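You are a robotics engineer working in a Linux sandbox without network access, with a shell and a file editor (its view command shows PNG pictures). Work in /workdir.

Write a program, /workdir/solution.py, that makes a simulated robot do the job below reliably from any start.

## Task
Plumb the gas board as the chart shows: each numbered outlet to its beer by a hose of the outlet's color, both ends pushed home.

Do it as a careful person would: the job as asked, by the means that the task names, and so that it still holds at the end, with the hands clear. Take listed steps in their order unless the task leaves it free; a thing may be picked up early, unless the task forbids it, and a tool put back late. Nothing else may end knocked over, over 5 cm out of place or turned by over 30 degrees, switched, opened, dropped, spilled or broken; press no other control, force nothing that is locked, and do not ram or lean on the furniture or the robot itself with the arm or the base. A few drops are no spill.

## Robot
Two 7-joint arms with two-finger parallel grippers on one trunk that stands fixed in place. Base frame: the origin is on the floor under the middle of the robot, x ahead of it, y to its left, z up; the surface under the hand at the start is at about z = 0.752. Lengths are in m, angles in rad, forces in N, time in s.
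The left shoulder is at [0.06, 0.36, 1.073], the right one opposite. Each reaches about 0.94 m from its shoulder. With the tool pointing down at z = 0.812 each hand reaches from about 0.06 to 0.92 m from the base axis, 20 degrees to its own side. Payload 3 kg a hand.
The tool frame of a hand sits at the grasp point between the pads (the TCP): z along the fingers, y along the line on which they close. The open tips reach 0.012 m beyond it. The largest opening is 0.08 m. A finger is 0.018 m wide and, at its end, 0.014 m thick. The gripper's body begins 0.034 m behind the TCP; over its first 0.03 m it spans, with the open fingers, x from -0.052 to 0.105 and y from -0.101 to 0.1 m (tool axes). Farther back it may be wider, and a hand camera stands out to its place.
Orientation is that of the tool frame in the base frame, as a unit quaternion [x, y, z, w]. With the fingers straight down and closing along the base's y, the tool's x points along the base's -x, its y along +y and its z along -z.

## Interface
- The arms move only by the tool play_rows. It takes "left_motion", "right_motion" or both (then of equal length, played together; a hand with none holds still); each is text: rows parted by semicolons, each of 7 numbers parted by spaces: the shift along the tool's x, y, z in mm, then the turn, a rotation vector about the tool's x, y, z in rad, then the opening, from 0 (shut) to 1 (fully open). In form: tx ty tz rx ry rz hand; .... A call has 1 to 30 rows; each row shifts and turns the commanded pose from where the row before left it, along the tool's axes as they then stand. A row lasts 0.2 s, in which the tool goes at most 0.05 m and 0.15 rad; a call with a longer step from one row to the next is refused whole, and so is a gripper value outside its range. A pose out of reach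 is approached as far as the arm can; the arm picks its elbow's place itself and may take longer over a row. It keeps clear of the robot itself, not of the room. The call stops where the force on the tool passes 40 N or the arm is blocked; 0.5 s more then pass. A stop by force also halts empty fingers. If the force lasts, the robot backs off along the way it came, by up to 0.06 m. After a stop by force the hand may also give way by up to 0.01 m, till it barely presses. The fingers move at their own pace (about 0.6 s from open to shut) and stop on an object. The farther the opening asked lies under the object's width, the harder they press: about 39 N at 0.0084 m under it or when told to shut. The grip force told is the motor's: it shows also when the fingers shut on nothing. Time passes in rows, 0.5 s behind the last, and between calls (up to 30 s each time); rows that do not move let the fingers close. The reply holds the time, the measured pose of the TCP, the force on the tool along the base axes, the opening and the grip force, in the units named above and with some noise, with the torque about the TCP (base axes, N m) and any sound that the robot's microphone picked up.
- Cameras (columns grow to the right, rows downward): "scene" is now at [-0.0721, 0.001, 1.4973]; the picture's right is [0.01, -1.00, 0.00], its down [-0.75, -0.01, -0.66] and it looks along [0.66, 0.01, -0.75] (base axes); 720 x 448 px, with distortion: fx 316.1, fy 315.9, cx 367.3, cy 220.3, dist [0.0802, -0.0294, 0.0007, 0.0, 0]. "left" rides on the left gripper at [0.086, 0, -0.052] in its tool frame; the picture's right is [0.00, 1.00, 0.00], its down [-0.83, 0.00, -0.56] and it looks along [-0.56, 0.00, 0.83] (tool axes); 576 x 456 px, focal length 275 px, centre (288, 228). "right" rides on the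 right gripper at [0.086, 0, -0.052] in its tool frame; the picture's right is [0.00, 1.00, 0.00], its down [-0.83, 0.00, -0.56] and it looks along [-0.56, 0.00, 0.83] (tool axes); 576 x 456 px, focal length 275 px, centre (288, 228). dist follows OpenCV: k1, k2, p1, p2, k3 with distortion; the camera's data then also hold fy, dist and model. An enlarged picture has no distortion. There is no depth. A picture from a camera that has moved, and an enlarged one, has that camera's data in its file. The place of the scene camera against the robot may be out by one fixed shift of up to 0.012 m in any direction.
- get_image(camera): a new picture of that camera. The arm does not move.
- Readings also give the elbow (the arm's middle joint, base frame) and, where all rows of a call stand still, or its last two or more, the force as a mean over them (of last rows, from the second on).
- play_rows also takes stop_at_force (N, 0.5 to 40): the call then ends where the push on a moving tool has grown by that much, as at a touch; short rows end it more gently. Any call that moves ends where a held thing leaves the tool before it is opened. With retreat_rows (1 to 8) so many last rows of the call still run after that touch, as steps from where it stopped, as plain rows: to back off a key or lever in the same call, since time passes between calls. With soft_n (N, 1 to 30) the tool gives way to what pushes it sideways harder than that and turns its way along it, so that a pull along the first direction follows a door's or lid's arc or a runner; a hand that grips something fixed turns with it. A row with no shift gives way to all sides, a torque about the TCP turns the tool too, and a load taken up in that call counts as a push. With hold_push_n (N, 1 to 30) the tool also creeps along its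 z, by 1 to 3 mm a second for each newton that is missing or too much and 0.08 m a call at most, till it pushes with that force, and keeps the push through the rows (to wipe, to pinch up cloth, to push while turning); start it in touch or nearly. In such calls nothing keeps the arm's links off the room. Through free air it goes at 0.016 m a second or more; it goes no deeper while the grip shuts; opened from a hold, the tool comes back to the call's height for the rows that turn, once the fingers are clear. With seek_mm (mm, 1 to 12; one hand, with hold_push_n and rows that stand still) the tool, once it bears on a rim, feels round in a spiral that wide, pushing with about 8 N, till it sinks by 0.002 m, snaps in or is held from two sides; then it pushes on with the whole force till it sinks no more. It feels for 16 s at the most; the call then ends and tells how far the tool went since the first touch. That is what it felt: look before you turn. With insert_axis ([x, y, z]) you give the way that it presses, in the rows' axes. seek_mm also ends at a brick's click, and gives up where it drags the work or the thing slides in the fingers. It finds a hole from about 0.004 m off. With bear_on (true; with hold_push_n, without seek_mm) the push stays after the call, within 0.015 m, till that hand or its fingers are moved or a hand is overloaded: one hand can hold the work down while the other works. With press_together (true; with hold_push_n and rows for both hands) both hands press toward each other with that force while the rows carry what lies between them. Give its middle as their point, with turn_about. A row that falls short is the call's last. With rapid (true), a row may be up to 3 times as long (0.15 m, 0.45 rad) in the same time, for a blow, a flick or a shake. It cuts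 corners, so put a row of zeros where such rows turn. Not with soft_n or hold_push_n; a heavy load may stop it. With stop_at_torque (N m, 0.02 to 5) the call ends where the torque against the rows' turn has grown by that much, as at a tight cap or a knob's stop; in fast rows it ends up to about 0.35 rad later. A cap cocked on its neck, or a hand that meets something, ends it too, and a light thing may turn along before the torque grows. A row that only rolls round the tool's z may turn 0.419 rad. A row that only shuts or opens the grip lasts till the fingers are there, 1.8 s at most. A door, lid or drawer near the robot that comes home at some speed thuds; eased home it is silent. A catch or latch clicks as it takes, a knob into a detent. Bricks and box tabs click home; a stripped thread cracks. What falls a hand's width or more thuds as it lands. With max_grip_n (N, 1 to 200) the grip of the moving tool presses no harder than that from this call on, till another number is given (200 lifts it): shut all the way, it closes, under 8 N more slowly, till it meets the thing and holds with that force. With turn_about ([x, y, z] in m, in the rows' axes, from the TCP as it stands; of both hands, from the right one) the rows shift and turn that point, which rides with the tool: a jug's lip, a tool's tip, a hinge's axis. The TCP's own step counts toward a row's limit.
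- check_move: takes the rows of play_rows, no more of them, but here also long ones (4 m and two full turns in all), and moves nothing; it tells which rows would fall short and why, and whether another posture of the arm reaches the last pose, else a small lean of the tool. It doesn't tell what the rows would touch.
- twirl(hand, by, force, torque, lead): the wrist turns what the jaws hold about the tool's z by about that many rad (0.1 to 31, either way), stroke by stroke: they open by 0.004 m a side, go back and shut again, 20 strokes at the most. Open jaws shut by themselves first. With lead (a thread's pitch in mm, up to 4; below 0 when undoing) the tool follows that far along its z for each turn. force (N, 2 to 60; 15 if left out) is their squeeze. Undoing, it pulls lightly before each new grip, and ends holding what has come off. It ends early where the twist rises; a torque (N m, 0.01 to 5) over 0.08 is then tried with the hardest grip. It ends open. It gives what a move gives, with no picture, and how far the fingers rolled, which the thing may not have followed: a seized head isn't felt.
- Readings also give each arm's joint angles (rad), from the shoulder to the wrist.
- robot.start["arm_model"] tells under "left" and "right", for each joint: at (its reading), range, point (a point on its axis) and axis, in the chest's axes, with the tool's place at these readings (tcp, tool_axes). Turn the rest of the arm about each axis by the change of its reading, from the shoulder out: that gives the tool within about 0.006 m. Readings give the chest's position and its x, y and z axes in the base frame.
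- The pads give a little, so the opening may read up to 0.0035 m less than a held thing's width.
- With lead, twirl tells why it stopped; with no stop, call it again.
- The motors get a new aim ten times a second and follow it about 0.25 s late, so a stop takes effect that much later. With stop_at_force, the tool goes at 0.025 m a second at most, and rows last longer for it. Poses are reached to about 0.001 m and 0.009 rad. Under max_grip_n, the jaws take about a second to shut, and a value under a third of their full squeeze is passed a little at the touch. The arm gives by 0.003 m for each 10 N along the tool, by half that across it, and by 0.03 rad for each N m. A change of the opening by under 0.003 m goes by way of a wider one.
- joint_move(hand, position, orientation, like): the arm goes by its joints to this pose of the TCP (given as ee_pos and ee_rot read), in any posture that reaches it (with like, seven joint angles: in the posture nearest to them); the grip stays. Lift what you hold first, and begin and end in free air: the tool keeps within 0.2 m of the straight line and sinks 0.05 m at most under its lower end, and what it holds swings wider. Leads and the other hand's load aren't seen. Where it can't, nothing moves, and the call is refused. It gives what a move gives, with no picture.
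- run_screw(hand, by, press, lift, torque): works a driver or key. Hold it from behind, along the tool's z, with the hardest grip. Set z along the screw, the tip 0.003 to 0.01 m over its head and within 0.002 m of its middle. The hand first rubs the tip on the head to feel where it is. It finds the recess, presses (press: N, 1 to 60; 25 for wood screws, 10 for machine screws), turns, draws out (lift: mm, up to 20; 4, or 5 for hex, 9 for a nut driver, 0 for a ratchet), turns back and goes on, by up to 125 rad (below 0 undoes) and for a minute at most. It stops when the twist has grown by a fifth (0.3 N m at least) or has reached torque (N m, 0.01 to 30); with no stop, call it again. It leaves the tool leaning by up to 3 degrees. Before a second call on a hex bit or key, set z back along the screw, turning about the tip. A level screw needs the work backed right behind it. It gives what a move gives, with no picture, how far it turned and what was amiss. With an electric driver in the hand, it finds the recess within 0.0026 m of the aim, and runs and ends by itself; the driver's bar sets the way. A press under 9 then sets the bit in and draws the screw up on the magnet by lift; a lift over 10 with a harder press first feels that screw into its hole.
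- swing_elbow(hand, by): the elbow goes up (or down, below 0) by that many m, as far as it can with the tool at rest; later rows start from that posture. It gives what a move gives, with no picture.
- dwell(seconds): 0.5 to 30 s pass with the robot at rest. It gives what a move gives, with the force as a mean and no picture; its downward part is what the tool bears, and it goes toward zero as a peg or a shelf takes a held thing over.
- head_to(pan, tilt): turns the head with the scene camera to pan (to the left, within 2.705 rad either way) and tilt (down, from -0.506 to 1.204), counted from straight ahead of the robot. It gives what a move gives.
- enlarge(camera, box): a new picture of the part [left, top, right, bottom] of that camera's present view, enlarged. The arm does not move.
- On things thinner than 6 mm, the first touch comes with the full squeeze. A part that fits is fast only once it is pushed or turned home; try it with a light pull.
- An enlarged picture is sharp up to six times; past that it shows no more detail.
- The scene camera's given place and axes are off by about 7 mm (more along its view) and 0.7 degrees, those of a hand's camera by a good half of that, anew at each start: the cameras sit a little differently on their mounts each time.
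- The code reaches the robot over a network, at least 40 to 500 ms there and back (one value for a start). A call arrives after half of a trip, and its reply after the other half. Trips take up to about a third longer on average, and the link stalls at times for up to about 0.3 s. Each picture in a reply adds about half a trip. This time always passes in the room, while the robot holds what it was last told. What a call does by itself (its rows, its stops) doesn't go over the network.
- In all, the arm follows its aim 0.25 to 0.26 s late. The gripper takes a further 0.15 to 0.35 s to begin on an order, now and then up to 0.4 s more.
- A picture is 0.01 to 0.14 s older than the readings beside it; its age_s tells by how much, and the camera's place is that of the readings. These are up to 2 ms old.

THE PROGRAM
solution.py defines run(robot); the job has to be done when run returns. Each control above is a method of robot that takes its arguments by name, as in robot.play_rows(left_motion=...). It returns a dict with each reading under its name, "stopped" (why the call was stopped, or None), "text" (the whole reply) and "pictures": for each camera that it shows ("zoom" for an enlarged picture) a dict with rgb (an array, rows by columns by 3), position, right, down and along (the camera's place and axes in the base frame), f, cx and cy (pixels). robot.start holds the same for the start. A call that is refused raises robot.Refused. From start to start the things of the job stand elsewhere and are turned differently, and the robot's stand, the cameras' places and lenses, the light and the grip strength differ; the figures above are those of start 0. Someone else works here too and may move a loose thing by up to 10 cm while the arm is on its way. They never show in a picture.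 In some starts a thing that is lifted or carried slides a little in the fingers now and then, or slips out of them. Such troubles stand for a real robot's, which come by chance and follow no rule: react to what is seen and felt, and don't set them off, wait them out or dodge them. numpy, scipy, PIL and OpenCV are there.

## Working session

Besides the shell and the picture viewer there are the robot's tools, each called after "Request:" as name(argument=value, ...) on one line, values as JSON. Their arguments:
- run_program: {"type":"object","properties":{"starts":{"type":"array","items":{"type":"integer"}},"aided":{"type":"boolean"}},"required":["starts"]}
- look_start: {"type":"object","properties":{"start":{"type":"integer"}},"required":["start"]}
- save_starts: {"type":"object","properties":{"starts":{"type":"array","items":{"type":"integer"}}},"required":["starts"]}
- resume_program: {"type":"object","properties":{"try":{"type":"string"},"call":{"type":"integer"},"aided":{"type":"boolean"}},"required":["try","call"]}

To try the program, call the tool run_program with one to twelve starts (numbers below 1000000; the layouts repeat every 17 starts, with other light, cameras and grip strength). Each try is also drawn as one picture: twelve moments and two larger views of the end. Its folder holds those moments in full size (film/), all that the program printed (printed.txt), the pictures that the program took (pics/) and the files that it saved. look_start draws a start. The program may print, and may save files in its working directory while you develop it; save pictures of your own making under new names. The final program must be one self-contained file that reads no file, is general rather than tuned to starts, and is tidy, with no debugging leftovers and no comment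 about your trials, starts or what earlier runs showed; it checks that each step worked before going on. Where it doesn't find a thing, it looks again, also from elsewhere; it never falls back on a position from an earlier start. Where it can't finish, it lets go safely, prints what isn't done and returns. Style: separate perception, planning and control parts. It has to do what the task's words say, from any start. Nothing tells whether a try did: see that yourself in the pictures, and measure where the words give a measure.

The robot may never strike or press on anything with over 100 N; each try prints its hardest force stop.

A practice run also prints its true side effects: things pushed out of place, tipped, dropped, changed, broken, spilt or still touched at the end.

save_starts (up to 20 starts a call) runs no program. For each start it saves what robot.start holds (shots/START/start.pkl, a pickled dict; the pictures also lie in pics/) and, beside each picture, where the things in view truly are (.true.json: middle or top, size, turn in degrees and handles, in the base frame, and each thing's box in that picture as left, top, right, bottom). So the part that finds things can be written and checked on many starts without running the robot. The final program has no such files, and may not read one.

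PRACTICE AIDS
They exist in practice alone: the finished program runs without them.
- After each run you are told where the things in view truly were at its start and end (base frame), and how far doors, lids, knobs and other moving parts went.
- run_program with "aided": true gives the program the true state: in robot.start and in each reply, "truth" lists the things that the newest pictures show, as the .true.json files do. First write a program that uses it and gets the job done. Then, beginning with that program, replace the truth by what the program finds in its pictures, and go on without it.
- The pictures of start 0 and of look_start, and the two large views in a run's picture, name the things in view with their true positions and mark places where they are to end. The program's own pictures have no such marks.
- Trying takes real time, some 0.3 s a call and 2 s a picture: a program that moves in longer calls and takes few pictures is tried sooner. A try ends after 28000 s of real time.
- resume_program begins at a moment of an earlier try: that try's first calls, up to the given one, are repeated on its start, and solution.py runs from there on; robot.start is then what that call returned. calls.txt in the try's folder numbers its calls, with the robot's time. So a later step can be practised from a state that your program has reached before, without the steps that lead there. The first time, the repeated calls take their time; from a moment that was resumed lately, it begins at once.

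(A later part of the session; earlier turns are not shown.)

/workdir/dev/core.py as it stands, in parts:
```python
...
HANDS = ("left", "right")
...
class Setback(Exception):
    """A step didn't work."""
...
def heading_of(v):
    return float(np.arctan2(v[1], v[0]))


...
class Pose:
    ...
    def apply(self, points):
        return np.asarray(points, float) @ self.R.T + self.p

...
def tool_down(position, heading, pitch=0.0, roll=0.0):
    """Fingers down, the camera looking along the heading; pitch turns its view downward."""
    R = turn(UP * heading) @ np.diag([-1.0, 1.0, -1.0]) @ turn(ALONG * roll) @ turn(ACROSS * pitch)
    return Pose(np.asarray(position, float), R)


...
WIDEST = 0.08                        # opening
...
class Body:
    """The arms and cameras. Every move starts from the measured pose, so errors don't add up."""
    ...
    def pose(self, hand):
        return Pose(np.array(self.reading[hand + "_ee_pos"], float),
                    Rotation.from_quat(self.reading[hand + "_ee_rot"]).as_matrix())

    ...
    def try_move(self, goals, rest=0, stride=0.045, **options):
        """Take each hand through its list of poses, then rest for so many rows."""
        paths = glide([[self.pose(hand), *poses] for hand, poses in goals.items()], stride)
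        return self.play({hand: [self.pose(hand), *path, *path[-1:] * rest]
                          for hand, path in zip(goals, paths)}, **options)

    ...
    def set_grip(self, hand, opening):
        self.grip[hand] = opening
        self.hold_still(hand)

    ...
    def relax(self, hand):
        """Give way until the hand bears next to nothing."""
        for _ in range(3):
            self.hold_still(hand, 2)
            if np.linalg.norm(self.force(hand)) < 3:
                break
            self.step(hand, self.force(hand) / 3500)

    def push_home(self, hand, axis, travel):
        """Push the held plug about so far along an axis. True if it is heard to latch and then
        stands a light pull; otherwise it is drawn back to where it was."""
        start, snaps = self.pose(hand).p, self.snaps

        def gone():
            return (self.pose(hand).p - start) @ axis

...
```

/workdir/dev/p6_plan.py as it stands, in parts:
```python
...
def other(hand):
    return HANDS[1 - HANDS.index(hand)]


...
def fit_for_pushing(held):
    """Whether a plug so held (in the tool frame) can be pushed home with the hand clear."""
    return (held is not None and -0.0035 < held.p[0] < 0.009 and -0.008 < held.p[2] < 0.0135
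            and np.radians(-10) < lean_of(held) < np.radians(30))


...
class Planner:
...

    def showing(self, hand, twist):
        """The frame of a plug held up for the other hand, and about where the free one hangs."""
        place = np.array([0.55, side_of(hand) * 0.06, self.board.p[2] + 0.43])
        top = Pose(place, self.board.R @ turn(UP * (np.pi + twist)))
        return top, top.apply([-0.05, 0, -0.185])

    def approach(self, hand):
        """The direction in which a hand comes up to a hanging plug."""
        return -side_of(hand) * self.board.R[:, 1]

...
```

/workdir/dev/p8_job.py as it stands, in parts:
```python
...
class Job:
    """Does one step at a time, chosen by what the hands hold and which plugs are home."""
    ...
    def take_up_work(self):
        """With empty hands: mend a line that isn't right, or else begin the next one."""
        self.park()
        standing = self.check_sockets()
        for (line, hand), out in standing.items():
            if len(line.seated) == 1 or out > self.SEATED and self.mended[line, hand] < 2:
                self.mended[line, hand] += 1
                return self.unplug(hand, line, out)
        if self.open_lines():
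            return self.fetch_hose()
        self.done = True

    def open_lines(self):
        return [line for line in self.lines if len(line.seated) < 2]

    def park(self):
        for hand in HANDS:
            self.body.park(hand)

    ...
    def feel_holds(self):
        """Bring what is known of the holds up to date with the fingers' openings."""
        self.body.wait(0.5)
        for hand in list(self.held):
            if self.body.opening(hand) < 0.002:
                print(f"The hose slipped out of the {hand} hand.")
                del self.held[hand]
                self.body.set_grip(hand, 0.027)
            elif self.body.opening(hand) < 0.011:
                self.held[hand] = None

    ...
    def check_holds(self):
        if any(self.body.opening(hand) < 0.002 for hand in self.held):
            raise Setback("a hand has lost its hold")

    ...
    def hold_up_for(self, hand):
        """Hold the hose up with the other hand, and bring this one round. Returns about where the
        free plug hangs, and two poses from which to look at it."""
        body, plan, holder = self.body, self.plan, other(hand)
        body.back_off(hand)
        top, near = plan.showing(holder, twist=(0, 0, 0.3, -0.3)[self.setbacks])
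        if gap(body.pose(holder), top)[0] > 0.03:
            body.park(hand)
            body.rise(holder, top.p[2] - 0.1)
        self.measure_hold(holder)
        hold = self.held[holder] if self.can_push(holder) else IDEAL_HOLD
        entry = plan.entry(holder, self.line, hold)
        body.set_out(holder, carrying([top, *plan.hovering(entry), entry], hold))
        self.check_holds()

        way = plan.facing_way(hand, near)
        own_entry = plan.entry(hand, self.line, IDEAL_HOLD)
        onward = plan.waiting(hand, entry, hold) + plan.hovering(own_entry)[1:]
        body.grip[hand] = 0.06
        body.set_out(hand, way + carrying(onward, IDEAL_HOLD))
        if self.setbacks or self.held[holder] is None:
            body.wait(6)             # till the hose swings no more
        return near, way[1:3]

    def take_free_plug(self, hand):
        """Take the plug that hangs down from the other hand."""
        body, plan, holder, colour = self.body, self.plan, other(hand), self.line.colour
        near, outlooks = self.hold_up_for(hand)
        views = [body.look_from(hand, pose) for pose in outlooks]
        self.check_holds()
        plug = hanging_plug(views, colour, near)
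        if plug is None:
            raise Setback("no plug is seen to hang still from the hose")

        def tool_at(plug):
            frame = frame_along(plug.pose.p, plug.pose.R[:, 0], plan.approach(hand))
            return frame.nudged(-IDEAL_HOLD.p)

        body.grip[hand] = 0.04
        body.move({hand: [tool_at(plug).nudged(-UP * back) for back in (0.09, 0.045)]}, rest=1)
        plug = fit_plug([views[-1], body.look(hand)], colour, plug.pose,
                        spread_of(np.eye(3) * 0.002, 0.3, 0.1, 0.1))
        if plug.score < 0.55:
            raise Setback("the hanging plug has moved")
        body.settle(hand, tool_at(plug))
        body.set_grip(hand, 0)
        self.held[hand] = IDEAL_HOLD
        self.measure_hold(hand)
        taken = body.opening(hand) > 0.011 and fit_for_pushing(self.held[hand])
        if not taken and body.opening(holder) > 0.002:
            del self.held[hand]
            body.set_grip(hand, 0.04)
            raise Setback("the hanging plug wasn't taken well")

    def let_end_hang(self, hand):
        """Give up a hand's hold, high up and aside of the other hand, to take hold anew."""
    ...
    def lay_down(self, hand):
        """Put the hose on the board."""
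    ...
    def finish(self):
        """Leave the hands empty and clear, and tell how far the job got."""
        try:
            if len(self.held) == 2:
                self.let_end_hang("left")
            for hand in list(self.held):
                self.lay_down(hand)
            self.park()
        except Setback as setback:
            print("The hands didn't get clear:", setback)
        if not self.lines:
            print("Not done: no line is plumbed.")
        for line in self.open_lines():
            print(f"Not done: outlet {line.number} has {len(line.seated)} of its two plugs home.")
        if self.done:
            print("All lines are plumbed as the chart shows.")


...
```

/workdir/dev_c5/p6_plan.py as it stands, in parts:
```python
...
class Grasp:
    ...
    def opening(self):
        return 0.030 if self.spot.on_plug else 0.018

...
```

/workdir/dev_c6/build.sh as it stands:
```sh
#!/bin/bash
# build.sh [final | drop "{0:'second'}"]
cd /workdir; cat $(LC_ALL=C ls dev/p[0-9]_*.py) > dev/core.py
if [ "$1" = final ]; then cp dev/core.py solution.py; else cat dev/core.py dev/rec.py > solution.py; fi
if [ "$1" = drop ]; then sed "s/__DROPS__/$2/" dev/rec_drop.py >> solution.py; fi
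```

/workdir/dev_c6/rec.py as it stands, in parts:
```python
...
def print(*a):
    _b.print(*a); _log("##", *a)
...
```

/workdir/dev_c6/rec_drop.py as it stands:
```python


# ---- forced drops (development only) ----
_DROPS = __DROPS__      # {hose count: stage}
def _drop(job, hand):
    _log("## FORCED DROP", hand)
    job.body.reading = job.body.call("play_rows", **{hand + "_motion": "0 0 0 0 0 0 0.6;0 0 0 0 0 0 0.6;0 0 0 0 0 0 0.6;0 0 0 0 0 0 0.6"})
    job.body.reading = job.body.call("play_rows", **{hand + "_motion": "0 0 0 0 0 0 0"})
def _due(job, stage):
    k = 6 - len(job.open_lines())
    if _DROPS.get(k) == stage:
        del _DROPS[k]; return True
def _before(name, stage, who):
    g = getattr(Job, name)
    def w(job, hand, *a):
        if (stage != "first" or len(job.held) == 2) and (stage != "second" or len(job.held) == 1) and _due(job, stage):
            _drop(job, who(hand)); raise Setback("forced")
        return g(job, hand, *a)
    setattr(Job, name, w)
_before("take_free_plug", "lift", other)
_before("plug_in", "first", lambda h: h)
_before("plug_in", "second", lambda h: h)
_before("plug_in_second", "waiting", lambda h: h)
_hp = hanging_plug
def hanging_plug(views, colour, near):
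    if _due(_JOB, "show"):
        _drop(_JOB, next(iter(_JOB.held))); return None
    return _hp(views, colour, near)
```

```bash
cd /workdir; cat dev/p4_plug.py dev/p4_q_hose.py
```

```text
# ----------------------------------------------------------------------------------------------
# Perception: plugs
# ----------------------------------------------------------------------------------------------

PLUG_SEEN = 0.68                     # the least score of a plug in plain view
HEX_CORNERS, HEX_FACES = (turn(np.outer(np.radians(np.arange(first, 360, 60)), ALONG))[:, :, 1]
                          for first in (0, 30))


@dataclass
class Plug:
    pose: Pose
    colour: str
    score: float


def part_maps(rgb, colour):
    """How much each pixel looks like hose of this colour, like a plug's body and like brass."""
    r, g, b = np.moveaxis(rgb.astype(np.float32), -1, 0) + 10
    top = np.maximum(r, b)
    tint = abs(r - b) / top
    body = np.max([ramp(top, 45, 28), ramp(tint, 0.42, 0.22) * ramp(top, 170, 100),
                   ramp(tint, 0.2, 0.1) * ramp(top, 210, 150)], 0)
    brass = ramp((g - b) / g, 0.35, 0.65) * ramp(g / r, 0.62, 0.72) * ramp(r, 32, 55)
    return np.dstack([hose_colours(rgb)[colour], body, brass])


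def soften(image):
    return cv2.blur(cv2.blur(image, (3, 3)), (3, 3))


def edge_map(rgb):
    """The colour gradient's tensor (xx, xy, yy), with dark parts weighted up."""
    dy, dx = np.gradient(soften(4 * np.sqrt(rgb.astype(np.float32) + 4)), axis=(0, 1))
    return np.dstack([np.einsum("ijk,ijk->ij", a, b) for a, b in ((dx, dx), (dx, dy), (dy, dy))])


class PlugSights:
    """Many poses of a plug as one view sees them. Vectors are in each plug's own frame."""

    def __init__(self, view, centres, axes):
        self.view, self.centres, self.axes = view, centres, axes
        self.sight = unit(np.einsum("nji,nj->ni", axes, view.pose.p - centres))
        self.toward = unit(self.sight * [0, 1, 1])
        self.side = np.cross(ALONG, self.toward)
        self.ahead = np.cross(self.sight, self.side)
        # The nearest points where the body is seen to meet the boot and the stem.
        surface = BODY_FLAT / (self.toward @ HEX_FACES.T).max(1, keepdims=True)
        from_front = self.sight[:, :1] > 0
        self.heel = np.where(from_front, surface, BOOT_RADIUS) * self.toward - BODY_HALF * ALONG
        self.neck = np.where(from_front, STEM_RADIUS, surface) * self.toward + BODY_HALF * ALONG

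    def pixels(self, points):
        return self.view.project(points @ self.axes.transpose(0, 2, 1) + self.centres[:, None])

    def edges(self):
        """The plug's edges (pose, edge, end, xyz) and how plainly each shows."""
        shown = ramp(self.sight @ HEX_FACES.T, 0.02, 0.15)
        front, back = (ramp(sign * self.sight[:, :1], 0.05, 0.2) for sign in (1, -1))
        ring, half = BODY_RADIUS * HEX_CORNERS, BODY_HALF * ALONG
        rim = np.stack([ring, np.roll(ring, -1, 0)], 1)
        body = np.concatenate([np.stack([ring - half, ring + half], 1), rim + half, rim - half])
        weights = [a + b - 1.4 * a * b for a, b in
                   ((shown, np.roll(shown, 1, 1)), (shown, front), (shown, back))]
        shoulder = (TIP_X - 0.002) * ALONG
        end = TIP_X * ALONG - TIP_FLAT * np.sign(self.sight[:, :1]) * self.toward
        base = half + np.clip(-self.sight[:, :1], 0, 1) * 0.01 * ALONG
        stem = [(end - 0.0015 * self.side, end + 0.0015 * self.side)]
        stem += [(base + out * self.side, shoulder + out * self.side)
                 for out in (STEM_RADIUS, -STEM_RADIUS)]
        stem = np.moveaxis(np.array(stem), 2, 0)
        return (np.concatenate([np.broadcast_to(body, (len(stem), *body.shape)), stem], 1),
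                np.concatenate(weights + [np.tile([4.0, 1.5, 1.5], (len(stem), 1))], 1))

    def edge_score(self, edge_image):
        edges, weights = self.edges()
        ends = self.pixels(edges.reshape(len(edges), -1, 3)).reshape(len(edges), -1, 2, 2)
        way = ends[:, :, 1] - ends[:, :, 0]
        tx, ty = np.moveaxis(unit(way), -1, 0)
        contrast = 0
        for t in (0.17, 0.5, 0.83):
            xx, xy, yy = np.moveaxis(values_at(edge_image, ends[:, :, 0] + t * way), -1, 0)
            across = np.sqrt(abs(xx * ty * ty - 2 * xy * tx * ty + yy * tx * tx))
            along = np.sqrt(abs(xx + yy - across ** 2))
            contrast = contrast + (across - along) / (across + along + 2.5) / 3
        weights = weights * np.linalg.norm(way, axis=-1)
        return (contrast * weights).sum(1) / weights.sum(1)

    def spots(self, maps, origins, aheads, sides):
        """The three part maps, averaged over spots at these offsets from the origins."""
        points = [origin + a * self.ahead + s * self.side
                  for origin in origins for a in aheads for s in sides]
        return values_at(maps, self.pixels(np.stack(points, 1))).mean(1).T

    def part_score(self, maps):
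        """Near 1 where boot, body and stem each show their colour, and nothing beside them does."""
        middle = [self.heel * (1 - t) + self.neck * t for t in (0.15, 0.5, 0.85)]
        boot = self.spots(maps, [self.heel], (-0.002, -0.005), (-0.0015, 0.0015))[0]
        hose, body, _ = self.spots(maps, middle, (0,), (-0.004, 0, 0.004))
        stem = self.spots(maps, [self.neck], (0.003, 0.008), (-0.002, 0.002))
        found = np.array([boot, body - hose, stem[2] - stem[0] - stem[1]])
        beside = (self.spots(maps, middle[1:2], (-0.005, 0.005), (-0.0125, 0.0125))[1]
                  + self.spots(maps, [self.heel], (-0.005,), (-0.008, 0.008))[0])
        return 0.2 * (found.sum(0) + found[:2].min(0) + 1 - beside)

    def rise(self, maps, origin, way):
        """By how much each part map is higher so far ahead of the origin than so far behind it."""
        ahead, behind = (self.spots(maps, [origin], (x,), (-0.0012, 0.0012)) for x in (way, -way))
        return ahead - behind

    def junction_score(self, maps, step):
        """How sharply the body's colour gives way to the boot's and to the stem's."""
        boot, stem = self.rise(maps, self.heel, -2 * step), self.rise(maps, self.neck, 2 * step)
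        return (boot[0] + stem[2]) / 2


def fit_plug(views, colour, start, spread, steps=(0.0008, 0.0004)):
    """The plug's pose near a start that best matches the views, searched from coarse to fine.

    The rows of spread are the shifts (base axes) and turns (the plug's own) to be tried.
    """
    mean, scatter = np.zeros(len(spread)), np.eye(len(spread))

    def poses(amounts):
        change = amounts @ spread
        return start.p + change[:, :3], start.R @ turn(change[:, 3:])

    def scores(amounts):
        for part, maps, edge_image in parts:
            sights = PlugSights(part, *poses(amounts))
            yield (sights.edge_score(edge_image) + 0.5 * sights.part_score(maps)
                   + 0.2 * sights.junction_score(maps, step))

    def merit(amounts):
        return sum(scores(amounts)) / len(views) - 0.002 * (amounts ** 2).sum(1)

    counts = (900, 400, 300, 200, 200, 200, 200)
    for step in steps:
        reach = 0.036 + 2 * np.linalg.norm(scatter.T @ spread[:, :3])
        parts = [view.around(poses(mean[None])[0][0], reach, step) for view in views]
        parts = [(part, soften(part_maps(part.rgb, colour)), edge_map(part.rgb)) for part in parts]
        mean, scatter = climb(merit, mean, scatter, counts)
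        counts = (200,) * 8
    centres, axes = poses(mean[None])
    return Plug(Pose(centres[0], axes[0]), colour, float(min(scores(mean[None]))[0]))


def spread_of(shifts, roll, pitch, yaw):
    """For fit_plug: these shifts, and turns of about these sizes."""
    rows = [[*shift, 0, 0, 0] for shift in shifts] + list(np.diag([0, 0, 0, roll, pitch, yaw]))
    return np.array([row for row in rows if np.any(row)], float)


def distinct(plugs, least):
    """The plugs that score more than the least, best first, each of them once."""
    kept = []
    for plug in sorted(plugs, key=lambda plug: -plug.score):
        if plug.score > least and all(gap(plug.pose, better.pose)[0] > 0.012 for better in kept):
            kept.append(plug)
    return kept


def guess_plugs(view, plane, grid, colour):
    """Rough poses, best first, of plugs that seem to lie in a plane's grid."""
    maps = cv2.blur(part_maps(view.rgb, colour), (3, 3))
    points = plane.apply(grid.points(0.0))
    hose, body, _ = np.moveaxis(view.sample(points, maps), -1, 0)
    boots = points[(hose > 0.4) & (ndimage.maximum_filter(body, int(0.016 / grid.step)) > 0.5)]
    if not len(boots):
        return []
    axes = plane.R @ turn(np.outer(np.radians(np.arange(0, 360, 12)), UP))
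    centres = boots + 0.017 * axes[:, None, :, 0]
    scores = np.array([PlugSights(view, row, np.tile(R, (len(row), 1, 1))).part_score(maps)
                       for row, R in zip(centres, axes)])
    for back in (0.007, 0.014):
        scores += view.sample(boots - back * axes[:, None, :, 0], maps)[..., 0] / 8
    guesses = []
    while len(guesses) < 10 and scores.max() > 0.65:
        k, n = np.unravel_index(scores.argmax(), scores.shape)
        guesses.append(Pose(centres[k, n], axes[k]))
        scores[:, np.linalg.norm(boots - boots[n], axis=1) < 0.009] = 0
        scores[np.linalg.norm(centres - centres[k, n], axis=2) < 0.009] = 0
    return guesses


def hose_cells(views, colour, low, high):
    """The points in a box at which all views show hose of this colour."""
    grid = Grid(low, high, 0.003)
    cells = np.vstack([grid.points(z) for z in np.arange(low[2], high[2], grid.step)])
    shown = [view.sample(cells, cv2.blur(hose_colours(view.rgb)[colour], (3, 3))) for view in views]
    return cells[np.min(shown, 0) > 0.25]


def seek_plugs(views, colour, low, high, rises, known=()):
    """The plugs in a box that views from different places agree on, but for those at known places.

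    rises is the range of the angle by which they may point above the level.
    """
    maps = [cv2.blur(part_maps(view.rgb, colour), (3, 3)) for view in views]
    for view, image in zip(views, maps):     # wood may look like brass, but is wider than a stem
        width = int(4 * STEM_RADIUS * view.f / view.pose.local((low + high) / 2)[2])
        image[..., 2] -= 0.6 * ndimage.grey_opening(image[..., 2], width)

    def agreed(points):
        return np.min([view.sample(points, image) for view, image in zip(views, maps)], 0)

    boots = hose_cells(views, colour, low, high)
    if not len(boots):
        return []
    boots = boots[::len(boots) // 8000 + 1]
    axes = np.array([turn(UP * heading) @ turn(-ACROSS * rise) for rise in np.arange(*rises, 0.22)
                     for heading in np.arange(0, 2 * np.pi, 0.22 / np.cos(rise))])
    bodies, stems = (boots[:, None] + reach * axes[:, :, 0] for reach in (0.016, 0.035))
    likely = agreed(stems)[..., 2] + agreed(bodies) @ [-2, 0.5, -1]
    for place in known:
        likely[np.linalg.norm(bodies - place, axis=-1) < 0.014] = -9
    n, k = np.unravel_index(np.argsort(-likely, None)[:5000], likely.shape)
    centres, axes = bodies[n, k], axes[k]
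    sights = [PlugSights(view, centres, axes) for view in views]
    scores = np.mean([sight.part_score(image) + sight.edge_score(edge_map(sight.view.rgb))
                      for sight, image in zip(sights, maps)], 0)
    plugs = []
    while len(plugs) < 7 and scores.max() > 0.4:
        best = scores.argmax()
        spread = spread_of(np.eye(3) * 0.003, 0.4, 0.15, 0.15)
        plugs.append(fit_plug(views, colour, Pose(centres[best], axes[best]), spread))
        taken = 0.018 if plugs[-1].score > PLUG_SEEN else 0.007
        scores[np.linalg.norm(centres - centres[best], axis=1) < taken] = 0
    return [plug for plug in distinct(plugs, 0.55)
            if all(np.linalg.norm(plug.pose.p - place) > 0.012 for place in known)]


# ----------------------------------------------------------------------------------------------
# Perception: hoses that lie, hang, are held or are plugged in
# ----------------------------------------------------------------------------------------------

PLUG_OUTLINE = np.vstack([corners((-0.008, 0, 0.008), (-0.007, 0.007), (0,)),
                          corners((0.018, TIP_X), (0,), (0,))])


@dataclass
class Spot:
    """A place where a lying hose may be taken; the pose's x runs along it."""
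    pose: Pose
    colour: str
    on_plug: bool
    uncovered: bool                  # the hose shows unbroken from one plug to the other
    from_end: float = 0.0

    @property
    def opening(self):
        """How wide the fingers come down round it."""
        return 0.030 if self.on_plug else 0.018


def straight_stretches(points):
    """Poses along the thin, straight parts of a level cloud of points."""
    tree, poses = cKDTree(points), []
    for seed in points[::6]:
        near = points[tree.query_ball_point(seed, 0.012)]
        middle = near.mean(0)
        if len(near) > 20 and all(np.linalg.norm(middle - pose.p) > 0.008 for pose in poses):
            spreads, ways = np.linalg.eigh(np.cov(near[:, :2].T))
            if spreads[0] < 0.003 ** 2 and spreads[1] > 0.0055 ** 2:
                poses.append(Pose(middle, turn(UP * heading_of(ways[:, 1]))))
    return poses


def survey(view, floor, low, high):
    """The spots on hoses that lie on a part of a level floor, and points on all that lies there."""
    spots, litter = [], [np.zeros((0, 3))]
    grid = Grid(low, high, 0.0015)
    points = floor.apply(grid.points(TUBE_RADIUS))
    lying = spread_of(np.eye(3)[:2] * 0.003, 0.1, 0, 0.2)
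    for colour, strength in hose_colours(view.sample(points)).items():
        guesses = guess_plugs(view, floor.shifted(UP * BODY_FLAT), Grid(low, high, 0.002), colour)
        plugs = [fit_plug([view], colour, guess, lying, (0.0007,)) for guess in guesses]
        plugs = distinct(plugs, 0.6)
        litter += [plug.pose.apply(PLUG_OUTLINE) for plug in plugs]
        pieces, count = ndimage.label(ndimage.binary_dilation(strength > 0.4), np.ones((3, 3)))
        for piece in (points[(pieces == k + 1) & (strength > 0.4)] for k in range(count)):
            if len(piece) < 25:
                continue
            litter.append(piece)
            ends = [plug for plug in plugs
                    if np.linalg.norm(piece - plug.pose.apply([-0.02, 0, 0]), axis=1).min() < 0.012]
            spots += [Spot(plug.pose, colour, True, len(ends) == 2)
                      for plug in ends if plug.score > PLUG_SEEN]
            if len(piece) > (100 if ends else 400):
                spots += [Spot(pose, colour, False, len(ends) == 2,
                               min([0.15] + [gap(pose, plug.pose)[0] for plug in ends]))
                          for pose in straight_stretches(piece)]
    return spots, np.vstack(litter)


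def depth_in_tube(view, colour, near):
    """How far each pixel lies inside hose of this colour, in radii of a tube near the point."""
    hose = (hose_colours(view.rgb)[colour] > 0.4).astype(np.uint8)
    radius = TUBE_RADIUS * view.f / view.pose.local(near)[2]
    return np.minimum(cv2.distanceTransform(hose, cv2.DIST_L2, 3) / radius, 1.3)


def spots_behind(views, plug):
    """The spots along the hose behind a plug, as far as the views agree on its course."""
    depths = [depth_in_tube(view, plug.colour, plug.pose.p) for view in views]
    bends = corners((0,), *[np.linspace(-0.5, 0.5, 11)] * 2)
    pose, spots, step = plug.pose.nudged(-ALONG * 0.02, UP * np.pi), [], 0.007
    for from_end in np.arange(0.02 + step, 0.15, step):
        ways = (pose.R @ turn(bends))[..., 0]
        points = pose.p + ways[:, None] * step * np.array([[0.5], [1], [1.5]])
        inside = np.mean([view.sample(points, depth) for view, depth in zip(views, depths)], (0, 2))
        best = np.argmax(inside - 0.4 * (bends ** 2).sum(1))
        if inside[best] < 0.55:
            break
        pose = frame_along(pose.p + step * ways[best], ways[best], UP)
        spots.append(Spot(pose, plug.colour, False, True, from_end))
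    return spots


def survey_in_depth(views, low, high, seated):
    """As survey, but for hoses at any height in a box, less the plugs at the seated poses."""
    spots, litter = [], [pose.apply(PLUG_OUTLINE) for pose in seated]
    for colour in COLOURS:
        litter.append(hose_cells(views, colour, low, high))
        for plug in seek_plugs(views, colour, low, high, (-0.9, 0.7), [pose.p for pose in seated]):
            litter.append(plug.pose.apply(PLUG_OUTLINE))
            if plug.score > PLUG_SEEN - 0.05:
                spots += [Spot(plug.pose, colour, True, True), *spots_behind(views, plug)]
    return spots, np.vstack(litter)


def fit_tube(views, colour, start):
    """A stretch of hose near a start as the views show it, or None."""
    depths = [depth_in_tube(view, colour, start.p) for view in views]
    x = np.linspace(-0.01, 0.01, 5)

    def score(tries):
        side, up, yaw = tries.T[..., None]
        points = start.apply(np.stack(np.broadcast_arrays(x, side + yaw * x, up), -1))
        inside = [view.sample(points, depth).mean(1) for view, depth in zip(views, depths)]
        return np.mean(inside, 0) - (up[:, 0] / 0.03) ** 2

    best = climb(score, np.zeros(3), np.diag([0.004, 0.003, 0.15]), (300,) * 6)[0]
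    return start.nudged([0, *best[:2]], UP * best[2]) if score(best[None])[0] > 0.6 else None


def refit_spot(views, spot):
    """A spot's pose by close views, or None if the hose isn't there."""
    if not spot.on_plug:
        return fit_tube(views, spot.colour, spot.pose)
    plug = fit_plug(views, spot.colour, spot.pose, spread_of(np.eye(3) * 0.003, 0.3, 0.1, 0.1))
    return plug.pose if plug.score > PLUG_SEEN - 0.08 else None


def hanging_plug(views, colour, near):
    """The lowest plug that hangs about a point, or None."""
    low, high = near - [0.13, 0.11, 0.08], near + [0.13, 0.11, 0.12]
    plugs = seek_plugs(views, colour, low, high, (-1.45, -0.3))
    return max(plugs, key=lambda plug: plug.score - 5 * plug.pose.p[2], default=None)


def centred(held):
    """A plug's pose in the tool frame as the jaws leave it: midway between them and along them."""
    flat = np.array([1.0, 0.0, 1.0])
    return frame_along(held.p * flat, unit(held.R[:, 0] * flat), -UP)


def held_plug(view, tool, colour, expected):
    """The pose of the plug between the fingers, in the tool frame; None if none shows there.

    One view says little about the depth, so that is kept close to what was expected.
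    """
    start = tool @ expected
    sight, between = unit(start.p - view.pose.p), tool.R[:, 1]

    def fit(shift, depth, pitch):
        shifts = [np.cross(sight, between) * shift, sight * depth, between * 0.001]
        return fit_plug([view], colour, start, spread_of(shifts, 0.4, pitch, 0.01),
                        (0.0006, 0.0003, 0.0002))

    stayed, slid = fit(0.001, 0.0003, 0.04), fit(0.005, 0.0008, 0.2)
    plug = slid if slid.score > stayed.score + 0.04 else stayed
    return centred(tool.inverse() @ plug.pose) if plug.score > 0.5 else None


def standing_out(view, colour, home):
    """How far a plug stands out from its home in a socket, by its boot; infinite if none shows."""
    offsets = np.arange(-0.003, SOCKET_DEPTH, 0.0005)
    part = view.around(home.p, 0.05, 0.0004)
    sights = PlugSights(part, home.apply(np.outer(offsets, -ALONG)),
                        np.tile(home.R, (len(offsets), 1, 1)))
    maps = soften(part_maps(part.rgb, colour))
    sharpness = np.mean([sights.rise(maps, sights.heel, -way)[0] for way in (0.0008, 0.0025)], 0)
    return offsets[sharpness.argmax()] if sharpness.max() > 0.3 else np.inf
```

```bash
cd /workdir; sed -n 596,800p runs/020_start68/log.txt | sed -E 's/q\[[^]]*\]//g; s/ +/ /g; s/array//g' | cut -c1-230 | sed -n '95,205p'
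```

```text
 554 [926.0] make_lines/plug_in_first/plug_in/push_home/relax/hold_still | r [ 0.5 -0.138 0.781] F[-2.8 -0.2 1.2] op 15.6 16.8 
 555 [926.7] make_lines/plug_in_first/plug_in/push_home/relax/step | r [ 0.5 -0.138 0.781] F[ 0.7 -0.5 0.1] op 15.6 16.8 
 556 [928.1] make_lines/plug_in_first/plug_in/push_home/stands_a_pull/step | r [ 0.5 -0.138 0.781] F[ 2.1 -4.8 0.2] op 15.6 16.8 
 557 [930.2] make_lines/plug_in_first/plug_in/push_home/step | r [ 0.5 -0.139 0.781] F[ 2.7 18.3 -3.1] op 15.6 16.7 
 558 [931.0] make_lines/plug_in_first/plug_in/push_home/step | r [ 0.5 -0.139 0.781] F[0. 0.3 0. ] op 15.6 16.7 
 559 [932.2] make_lines/plug_in_first/plug_in/let_go/set_grip/hold_still | r [ 0.5 -0.139 0.781] F[ 0.4 -0.1 0.1] op 15.6 26.7 
 560 [934.5] make_lines/plug_in_first/plug_in/let_go | r [ 0.448 -0.217 1.038] F[-0.1 0.1 -0.4] op 15.6 26.7 
 561 [936.5] make_lines/plug_in_first/plug_in/let_go/park/swing | r [ 0.36 -0.551 1.05 ] F[ 0.4 0. -0.9] op 15.6 26.7 
 562 [937.5] make_lines/feel_holds/wait op 15.6 26.7 
 563 [939.7] make_lines/plug_in_second/move | l [0.632 0.053 0.81 ] F[ 0.2 0.6 -0.2] op 15.6 26.7 
 564 make_lines/plug_in_second/plug_in/measure_hold/look picture 122 left
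 held_plug 0.6s (([2.3, 0. , 0.6]), 0.9, 'was', ([2.4, 0. , 0.9]), 'err [ 0. 0.4 -0.1] tilt 90/89')
 565 [941.9] make_lines/plug_in_second/plug_in/move | l [0.631 0.054 0.781] F[-0.2 -0.1 0.7] op 15.6 26.7 
 566 [942.6] make_lines/plug_in_second/plug_in/settle/move | l [0.633 0.06 0.783] F[-0.6 0.5 1.2] op 15.6 26.7 
 567 [943.4] make_lines/plug_in_second/plug_in/settle/step | l [0.632 0.06 0.783] F[-0.1 -0.3 -0.3] op 15.1 26.7 
 568 [947.2] make_lines/plug_in_second/plug_in/push_home/step | l [0.632 0.081 0.783] F[ 4.5 -11.7 0.8] op 15.0 26.7 snap
 569 [948.1] make_lines/plug_in_second/plug_in/push_home/relax/hold_still | l [0.632 0.081 0.783] F[ 3.8 -12.2 0.1] op 15.0 26.7 
 570 [948.9] make_lines/plug_in_second/plug_in/push_home/relax/step | l [0.632 0.081 0.783] F[-0.8 -3.9 -0.5] op 15.0 26.7 
 571 [949.9] make_lines/plug_in_second/plug_in/push_home/relax/hold_still | l [0.632 0.081 0.783] F[-0.2 -4.3 -0. ] op 15.0 26.7 
 572 [950.6] make_lines/plug_in_second/plug_in/push_home/relax/step | l [0.632 0.081 0.783] F[-1.5 -2.4 0.8] op 15.0 26.7 
 573 [951.6] make_lines/plug_in_second/plug_in/push_home/relax/hold_still | l [0.632 0.081 0.783] F[-1.8 -2.5 0.6] op 15.0 26.7 
 574 [952.3] make_lines/plug_in_second/plug_in/push_home/relax/step | l [0.632 0.081 0.783] F[-1.6 -0.8 1. ] op 15.0 26.7 
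 575 [953.7] make_lines/plug_in_second/plug_in/push_home/stands_a_pull/step | l [0.632 0.081 0.783] F[-4.3 5.2 2. ] op 15.0 26.7 
 576 [955.6] make_lines/plug_in_second/plug_in/push_home/step | l [0.632 0.081 0.783] F[ 4.2 -18.1 0.2] op 15.0 26.7 
 577 [956.5] make_lines/plug_in_second/plug_in/push_home/step | l [0.632 0.081 0.783] F[-0.9 -2.4 -0.2] op 15.0 26.7 
 578 [958.0] make_lines/plug_in_second/plug_in/let_go/set_grip/hold_still | l [0.633 0.083 0.784] F[-0.3 -0.7 -0.3] op 27.1 26.7 
 579 [960.4] make_lines/plug_in_second/plug_in/let_go | l [0.582 0.164 1.038] F[-0.2 -0.2 0. ] op 27.1 26.7 
 580 [962.3] make_lines/plug_in_second/plug_in/let_go/park/swing | l [0.359 0.55 1.05 ] F[-0.6 0.2 -0.4] op 27.1 26.7 
 581 [963.3] make_lines/feel_holds/wait op 27.1 26.7 
 582 make_lines/take_up_work/check_sockets/look_at_board/look_closely/look picture 123 scene
 standing_out 0.0s 0.5
 standing_out 0.0s 2.5
 standing_out 0.0s 0.5
 standing_out 0.0s 2.0
 standing_out 0.0s 0.5
 standing_out 0.0s 2.5
 standing_out 0.0s 1.5
 standing_out 0.0s 2.0
 standing_out 0.0s 1.0
 standing_out 0.0s 2.0
 583 make_lines/take_up_work/fetch_hose/find_grasp/search_from_head/look_closely/look picture 124 scene
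 584 make_lines/take_up_work/fetch_hose/find_grasp/search_from_head/look_closely/look picture 125 scene
 survey 0.6s ([], 0)
 survey 1.4s ([('r', [0.592, -0.372], 1), ('r', [0.626, -0.381], 1)], 29)
 585 [969.2] make_lines/take_up_work/fetch_hose/set_out/move | r [ 0.623 -0.429 1.09 ] F[-0.1 0.7 -0.6] op 27.1 17.5 
 586 [971.6] make_lines/take_up_work/fetch_hose/look_from/move | r [ 0.556 -0.413 0.864] F[ 0.5 -0.5 -0.6] op 27.1 17.5 
 587 make_lines/take_up_work/fetch_hose/look_from/look picture 126 right
 588 [973.7] make_lines/take_up_work/fetch_hose/look_from/move | r [ 0.622 -0.43 0.799] F[-0.7 -0.3 0.3] op 27.1 17.5 
 589 make_lines/take_up_work/fetch_hose/look_from/look picture 127 right
 refit_spot 0.1s (False, (([-0.0023, 0.0006, 0.0011]), ([0.1828, 0.9831, 0. ]), 'err [ -7.1 -47.6 -3.8] tilt 90/90'))
 590 [974.8] make_lines/take_up_work/fetch_hose/settle/move | r [ 0.622 -0.428 0.776] F[-0.7 0.1 -0.4] op 27.1 17.5 
 591 [976.9] make_lines/take_up_work/fetch_hose | r [ 0.621 -0.429 0.758] F[0.2 0.2 0.1] op 27.1 17.5 
 592 [978.7] make_lines/take_up_work/fetch_hose | r [ 0.621 -0.429 0.754] F[ 0.5 -0.4 0.9] op 27.1 17.5 
 593 [979.8] make_lines/take_up_work/fetch_hose/set_grip/hold_still | r [ 0.621 -0.429 0.754] F[-0.2 0. 0.1] op 27.1 5.4 
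 594 [983.6] make_lines/take_up_work/fetch_hose/move | r [ 0.622 -0.43 1.09 ] F[-0.9 0.1 0.5] op 27.1 5.4 
 595 [984.7] make_lines/feel_holds/wait op 27.1 5.4 
 596 [988.4] make_lines/take_free_plug/hold_up_for/set_out/move | r [ 0.553 -0.062 1.184] F[0. 0.9 0.6] op 27.1 5.4 
 597 [992.0] make_lines/take_free_plug/hold_up_for/set_out/swing | l [0.6 0.2 1.057] F[0. 1. 0.] op 27.1 5.4 
 598 [998.5] make_lines/take_free_plug/hold_up_for/wait op 27.1 5.4 
 599 [1000.9] make_lines/take_free_plug/look_from/move | l [0.556 0.101 0.998] F[-0.2 -0.4 0.1] op 60.1 5.4 
 600 make_lines/take_free_plug/look_from/look picture 128 left
 601 [1002.7] make_lines/take_free_plug/look_from/move | l [0.646 0.1 0.996] F[-0.7 0.6 0.4] op 60.1 5.4 
 602 make_lines/take_free_plug/look_from/look picture 129 left
 seek_plugs 3.6s ('red', [(0.82, ([ 0.546, -0.066, 0.979]), ([ 0.5 , -0.17, -0.85]))])
 hanging_plug 3.6s (0.82, ([-0.054 , -0.0063, -0.0181]), ([ 0.5008, -0.1744, -0.8478]), 'err [ 0.3 2.1 -1.1] tilt 32/31')
 603 [1008.1] make_lines/take_free_plug/move | l [ 0.548 -0.022 0.975] F[-0.1 -0.4 0.9] op 40.1 5.4 
 604 make_lines/take_free_plug/look picture 130 left
 605 [1009.4] make_lines/take_free_plug/settle/move | l [ 0.547 -0.062 0.979] F[ 0.1 -0.5 0.3] op 40.1 5.4 
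 606 [1010.1] make_lines/take_free_plug/settle/step | l [ 0.547 -0.062 0.979] F[-0.3 0.6 0. ] op 40.1 5.4 
 607 [1010.9] make_lines/take_free_plug/settle/step | l [ 0.547 -0.062 0.981] F[ 0.4 0.3 -0.1] op 40.1 5.4 
 608 [1012.2] make_lines/take_free_plug/set_grip/hold_still | l [ 0.547 -0.062 0.98 ] F[-0.1 0. -0. ] op 16.1 5.4 
 609 make_lines/take_free_plug/measure_hold/look picture 131 left
 held_plug 0.6s (([-2.2, -0. , -6.1]), -0.6, 'was', ([2., 0., 0.]), 'err [ 0.1 -0.3 0.8] tilt 29/29')
 610 [1014.0] make_lines/feel_holds/wait op 16.1 5.4 
 611 [1015.8] make_lines/let_end_hang | l [ 0.546 -0.063 1.034] F[0.2 0. 0.1] | r [ 0.553 -0.061 1.235] F[ 0.3 0.6 -0.8] op 15.8 5.4 
 612 [1016.7] make_lines/let_end_hang | r [ 0.554 -0.069 1.23 ] F[ 0.2 -1.5 0.7] op 0.1 5.4 STOP stopped in row 2 (left hand): the held thing left the tool; the commanded pose is now the measured o
 613 [1018.1] make_lines/let_end_hang/set_grip/hold_still | r [ 0.553 -0.068 1.23 ] F[ 0.3 -0.2 -0.2] op 0.1 59.7 thud
 614 [1019.7] make_lines/let_end_hang/step | r [ 0.553 -0.147 1.29 ] F[ 0.4 0.8 -0.3] op 0.1 59.7 
 615 [1022.3] make_lines/let_end_hang/park/swing | r [ 0.36 -0.55 1.05] F[-0.5 0. -0.1] op 0.1 59.7 
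 616 [1023.4] make_lines/feel_holds/wait op 0.1 59.7 
## The hose slipped out of the left hand.
 617 [1024.7] make_lines/feel_holds/set_grip/hold_still | l [ 0.546 -0.063 1.033] F[ 0.1 0.1 -0.4] op 27.1 59.7 
 618 [1029.1] make_lines/take_up_work/park/park/swing | l [0.36 0.55 1.05] F[ 0.4 0.4 -0.8] op 27.1 59.7 
 619 make_lines/take_up_work/check_sockets/look_at_board/look_closely/look picture 132 scene
 standing_out 0.0s 0.5
 standing_out 0.0s 2.5
 standing_out 0.0s 1.0
 standing_out 0.0s 2.5
 standing_out 0.0s 0.5
 standing_out 0.0s 2.5
 standing_out 0.0s 1.5
 standing_out 0.0s 2.0
 standing_out 0.0s 1.0
 standing_out 0.0s 2.0
 620 [1033.2] make_lines/take_up_work/fetch_hose/find_grasp/search_board/look_down/look_from/move | l [0.596 0.013 1.042] F[-0.6 -1. 0.4] op 79.8 59.7 thud, thud, thud
 621 make_lines/take_up_work/fetch_hose/find_grasp/search_board/look_down/look_from/look picture 133 left
 622 [1036.1] make_lines/take_up_work/fetch_hose/find_grasp/search_board/look_down/park/swing | l [0.36 0.55 1.05] F[-0.3 0.4 0. ] op 79.8 59.7 
 623 [1039.8] make_lines/take_up_work/fetch_hose/find_grasp/search_board/look_down/look_from/move | r [ 0.593 -0.072 1.042] F[ 0. -0.5 -0.5] op 79.8 79.6 
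 624 make_lines/take_up_work/fetch_hose/find_grasp/search_board/look_down/look_from/look picture 134 right
 625 [1042.3] make_lines/take_up_work/fetch_hose/find_grasp/search_board/look_down/park/swing | r [ 0.36 -0.551 1.05 ] F[-0.1 0. -0.4] op 79.8 79.6 
 626 make_lines/take_up_work/fetch_hose/find_grasp/search_board/look_closely/look picture 135 scene
 seek_plugs 5.3s ('red', [])
 seek_plugs 5.0s ('blue', [])
 627 [1057.2] make_lines/take_up_work/fetch_hose/find_grasp/search_board/look_down/look_from/move | l [ 0.571 -0.009 1.042] F[-1. -0.4 0.7] op 79.8 79.6 
 628 make_lines/take_up_work/fetch_hose/find_grasp/search_board/look_down/look_from/look picture 136 left
 629 [1060.1] make_lines/take_up_work/fetch_hose/find_grasp/search_board/look_down/park/swing | l [0.36 0.55 1.05] F[-0.2 0.5 -0.3] op 79.8 79.6 
 630 [1064.0] make_lines/take_up_work/fetch_hose/find_grasp/search_board/look_down/look_from/move | r [ 0.571 -0.05 1.042] F[-1. -0.2 0.3] op 79.8 79.6 
 631 make_lines/take_up_work/fetch_hose/find_grasp/search_board/look_down/look_from/look picture 137 right
 632 [1066.6] make_lines/take_up_work/fetch_hose/find_grasp/search_board/look_down/park/swing | r [ 0.36 -0.55 1.05] F[0.1 0.4 0.2] op 79.8 79.6 
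 633 make_lines/take_up_work/fetch_hose/find_grasp/search_board/look_closely/look picture 138 scene
 seek_plugs 6.2s ('red', [])
```

```bash
cd /workdir; cp -r dev dev_c7; python3 - <<'E'
p='dev/p8_job.py'; s=open(p).read()
def rep(a,b):
    global s
    assert s.count(a)==1,(s.count(a),a)
    s=s.replace(a,b)
rep('''        """With empty hands: mend a line that isn't right, or else begin the next one."""
        self.park()
''','''        """With empty hands: mend a line that isn't right, or else begin the next one."""
        for hand in sorted(HANDS, key=lambda hand: -self.body.pose(hand).p[2]):
            self.shed(hand)
            self.body.park(hand)
''')
rep('''    def open_lines(self):
''','''    def shed(self, hand):
        """A hand that points sideways may have caught a falling hose: tip it over the board."""
        if self.body.pose(hand).R[2, 2] > -0.5:
            self.body.grip[hand] = WIDEST
            self.body.try_move({hand: [self.plan.shedding(hand)]}, rest=5)

    def open_lines(self):
''')
rep('''        taken = body.opening(hand) > 0.011 and fit_for_pushing(self.held[hand])
        if not taken and body.opening(holder) > 0.002:
''','''        taken = body.opening(hand) > 0.011 and on_the_pads(self.held[hand])
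        if not taken and body.opening(holder) > 0.002:
''')
rep('''        del self.held[hand]
        body.set_grip(hand, 0.06)
''','''        self.check_holds()
        del self.held[hand]
        body.set_grip(hand, 0.06)
''')
rep('''        try:
            if len(self.held) == 2:
                self.let_end_hang("left")
            for hand in list(self.held):
                self.lay_down(hand)
            self.park()
        except Setback as setback:
            print("The hands didn't get clear:", setback)
        if not self.lines:
''','''        for _ in range(3):
            try:
                self.feel_holds()
                if len(self.held) == 2:
                    self.let_end_hang("left")
                for hand in list(self.held):
                    self.lay_down(hand)
                self.park()
                break
            except Setback as setback:
                print("The hands didn't get clear:", setback)
        if not self.lines:
''')
open(p,'w').write(s)
p='dev/p6_plan.py'; s=open(p).read()
rep('''@dataclass
class Grasp:
''','''def on_the_pads(held):
    """Whether a plug is fit for pushing, and not so deep in the jaws that it may slide out."""
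    return fit_for_pushing(held) and held.p[2] > -0.004


@dataclass
class Grasp:
''')
rep('''    def showing(self, hand, twist):
''','''    def shedding(self, hand):
        """The tool's pose over the board, tipped past the plumb line."""
        return tool_down(self.board.apply([-0.04, 0, 0.2]), heading_of(self.approach(hand)), 0.3)

    def showing(self, hand, twist):
''')
open(p,'w').write(s)
E
cat >> dev/rec_drop.py <<'E'
_mh = Job.measure_hold
def _mh2(job, hand):
    if len(job.held) == 2 and job.body.pose(hand).R[2, 2] > -0.5:
        if _due(job, "under"):
            _drop(job, hand); _drop(job, other(hand)); raise Setback("forced")
        if _due(job, "holder"):
            _drop(job, other(hand))
    return _mh(job, hand)
Job.measure_hold = _mh2
_sg = Body.set_grip
def _sg2(body, hand, opening):
    if opening == 0 and len(_JOB.held) == 1 and body.pose(hand).R[2, 2] > -0.5 and _due(_JOB, "around"):
        _drop(_JOB, other(hand))
    return _sg(body, hand, opening)
Body.set_grip = _sg2
E
bash dev/build.sh drop "{0:'under',1:'around',2:'holder',3:'under',4:'around'}"; python3 tmp/lint.py; python3 -c "import solution"
```

```text
unused globals ['run']
unused methods []
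unused attrs set()
```

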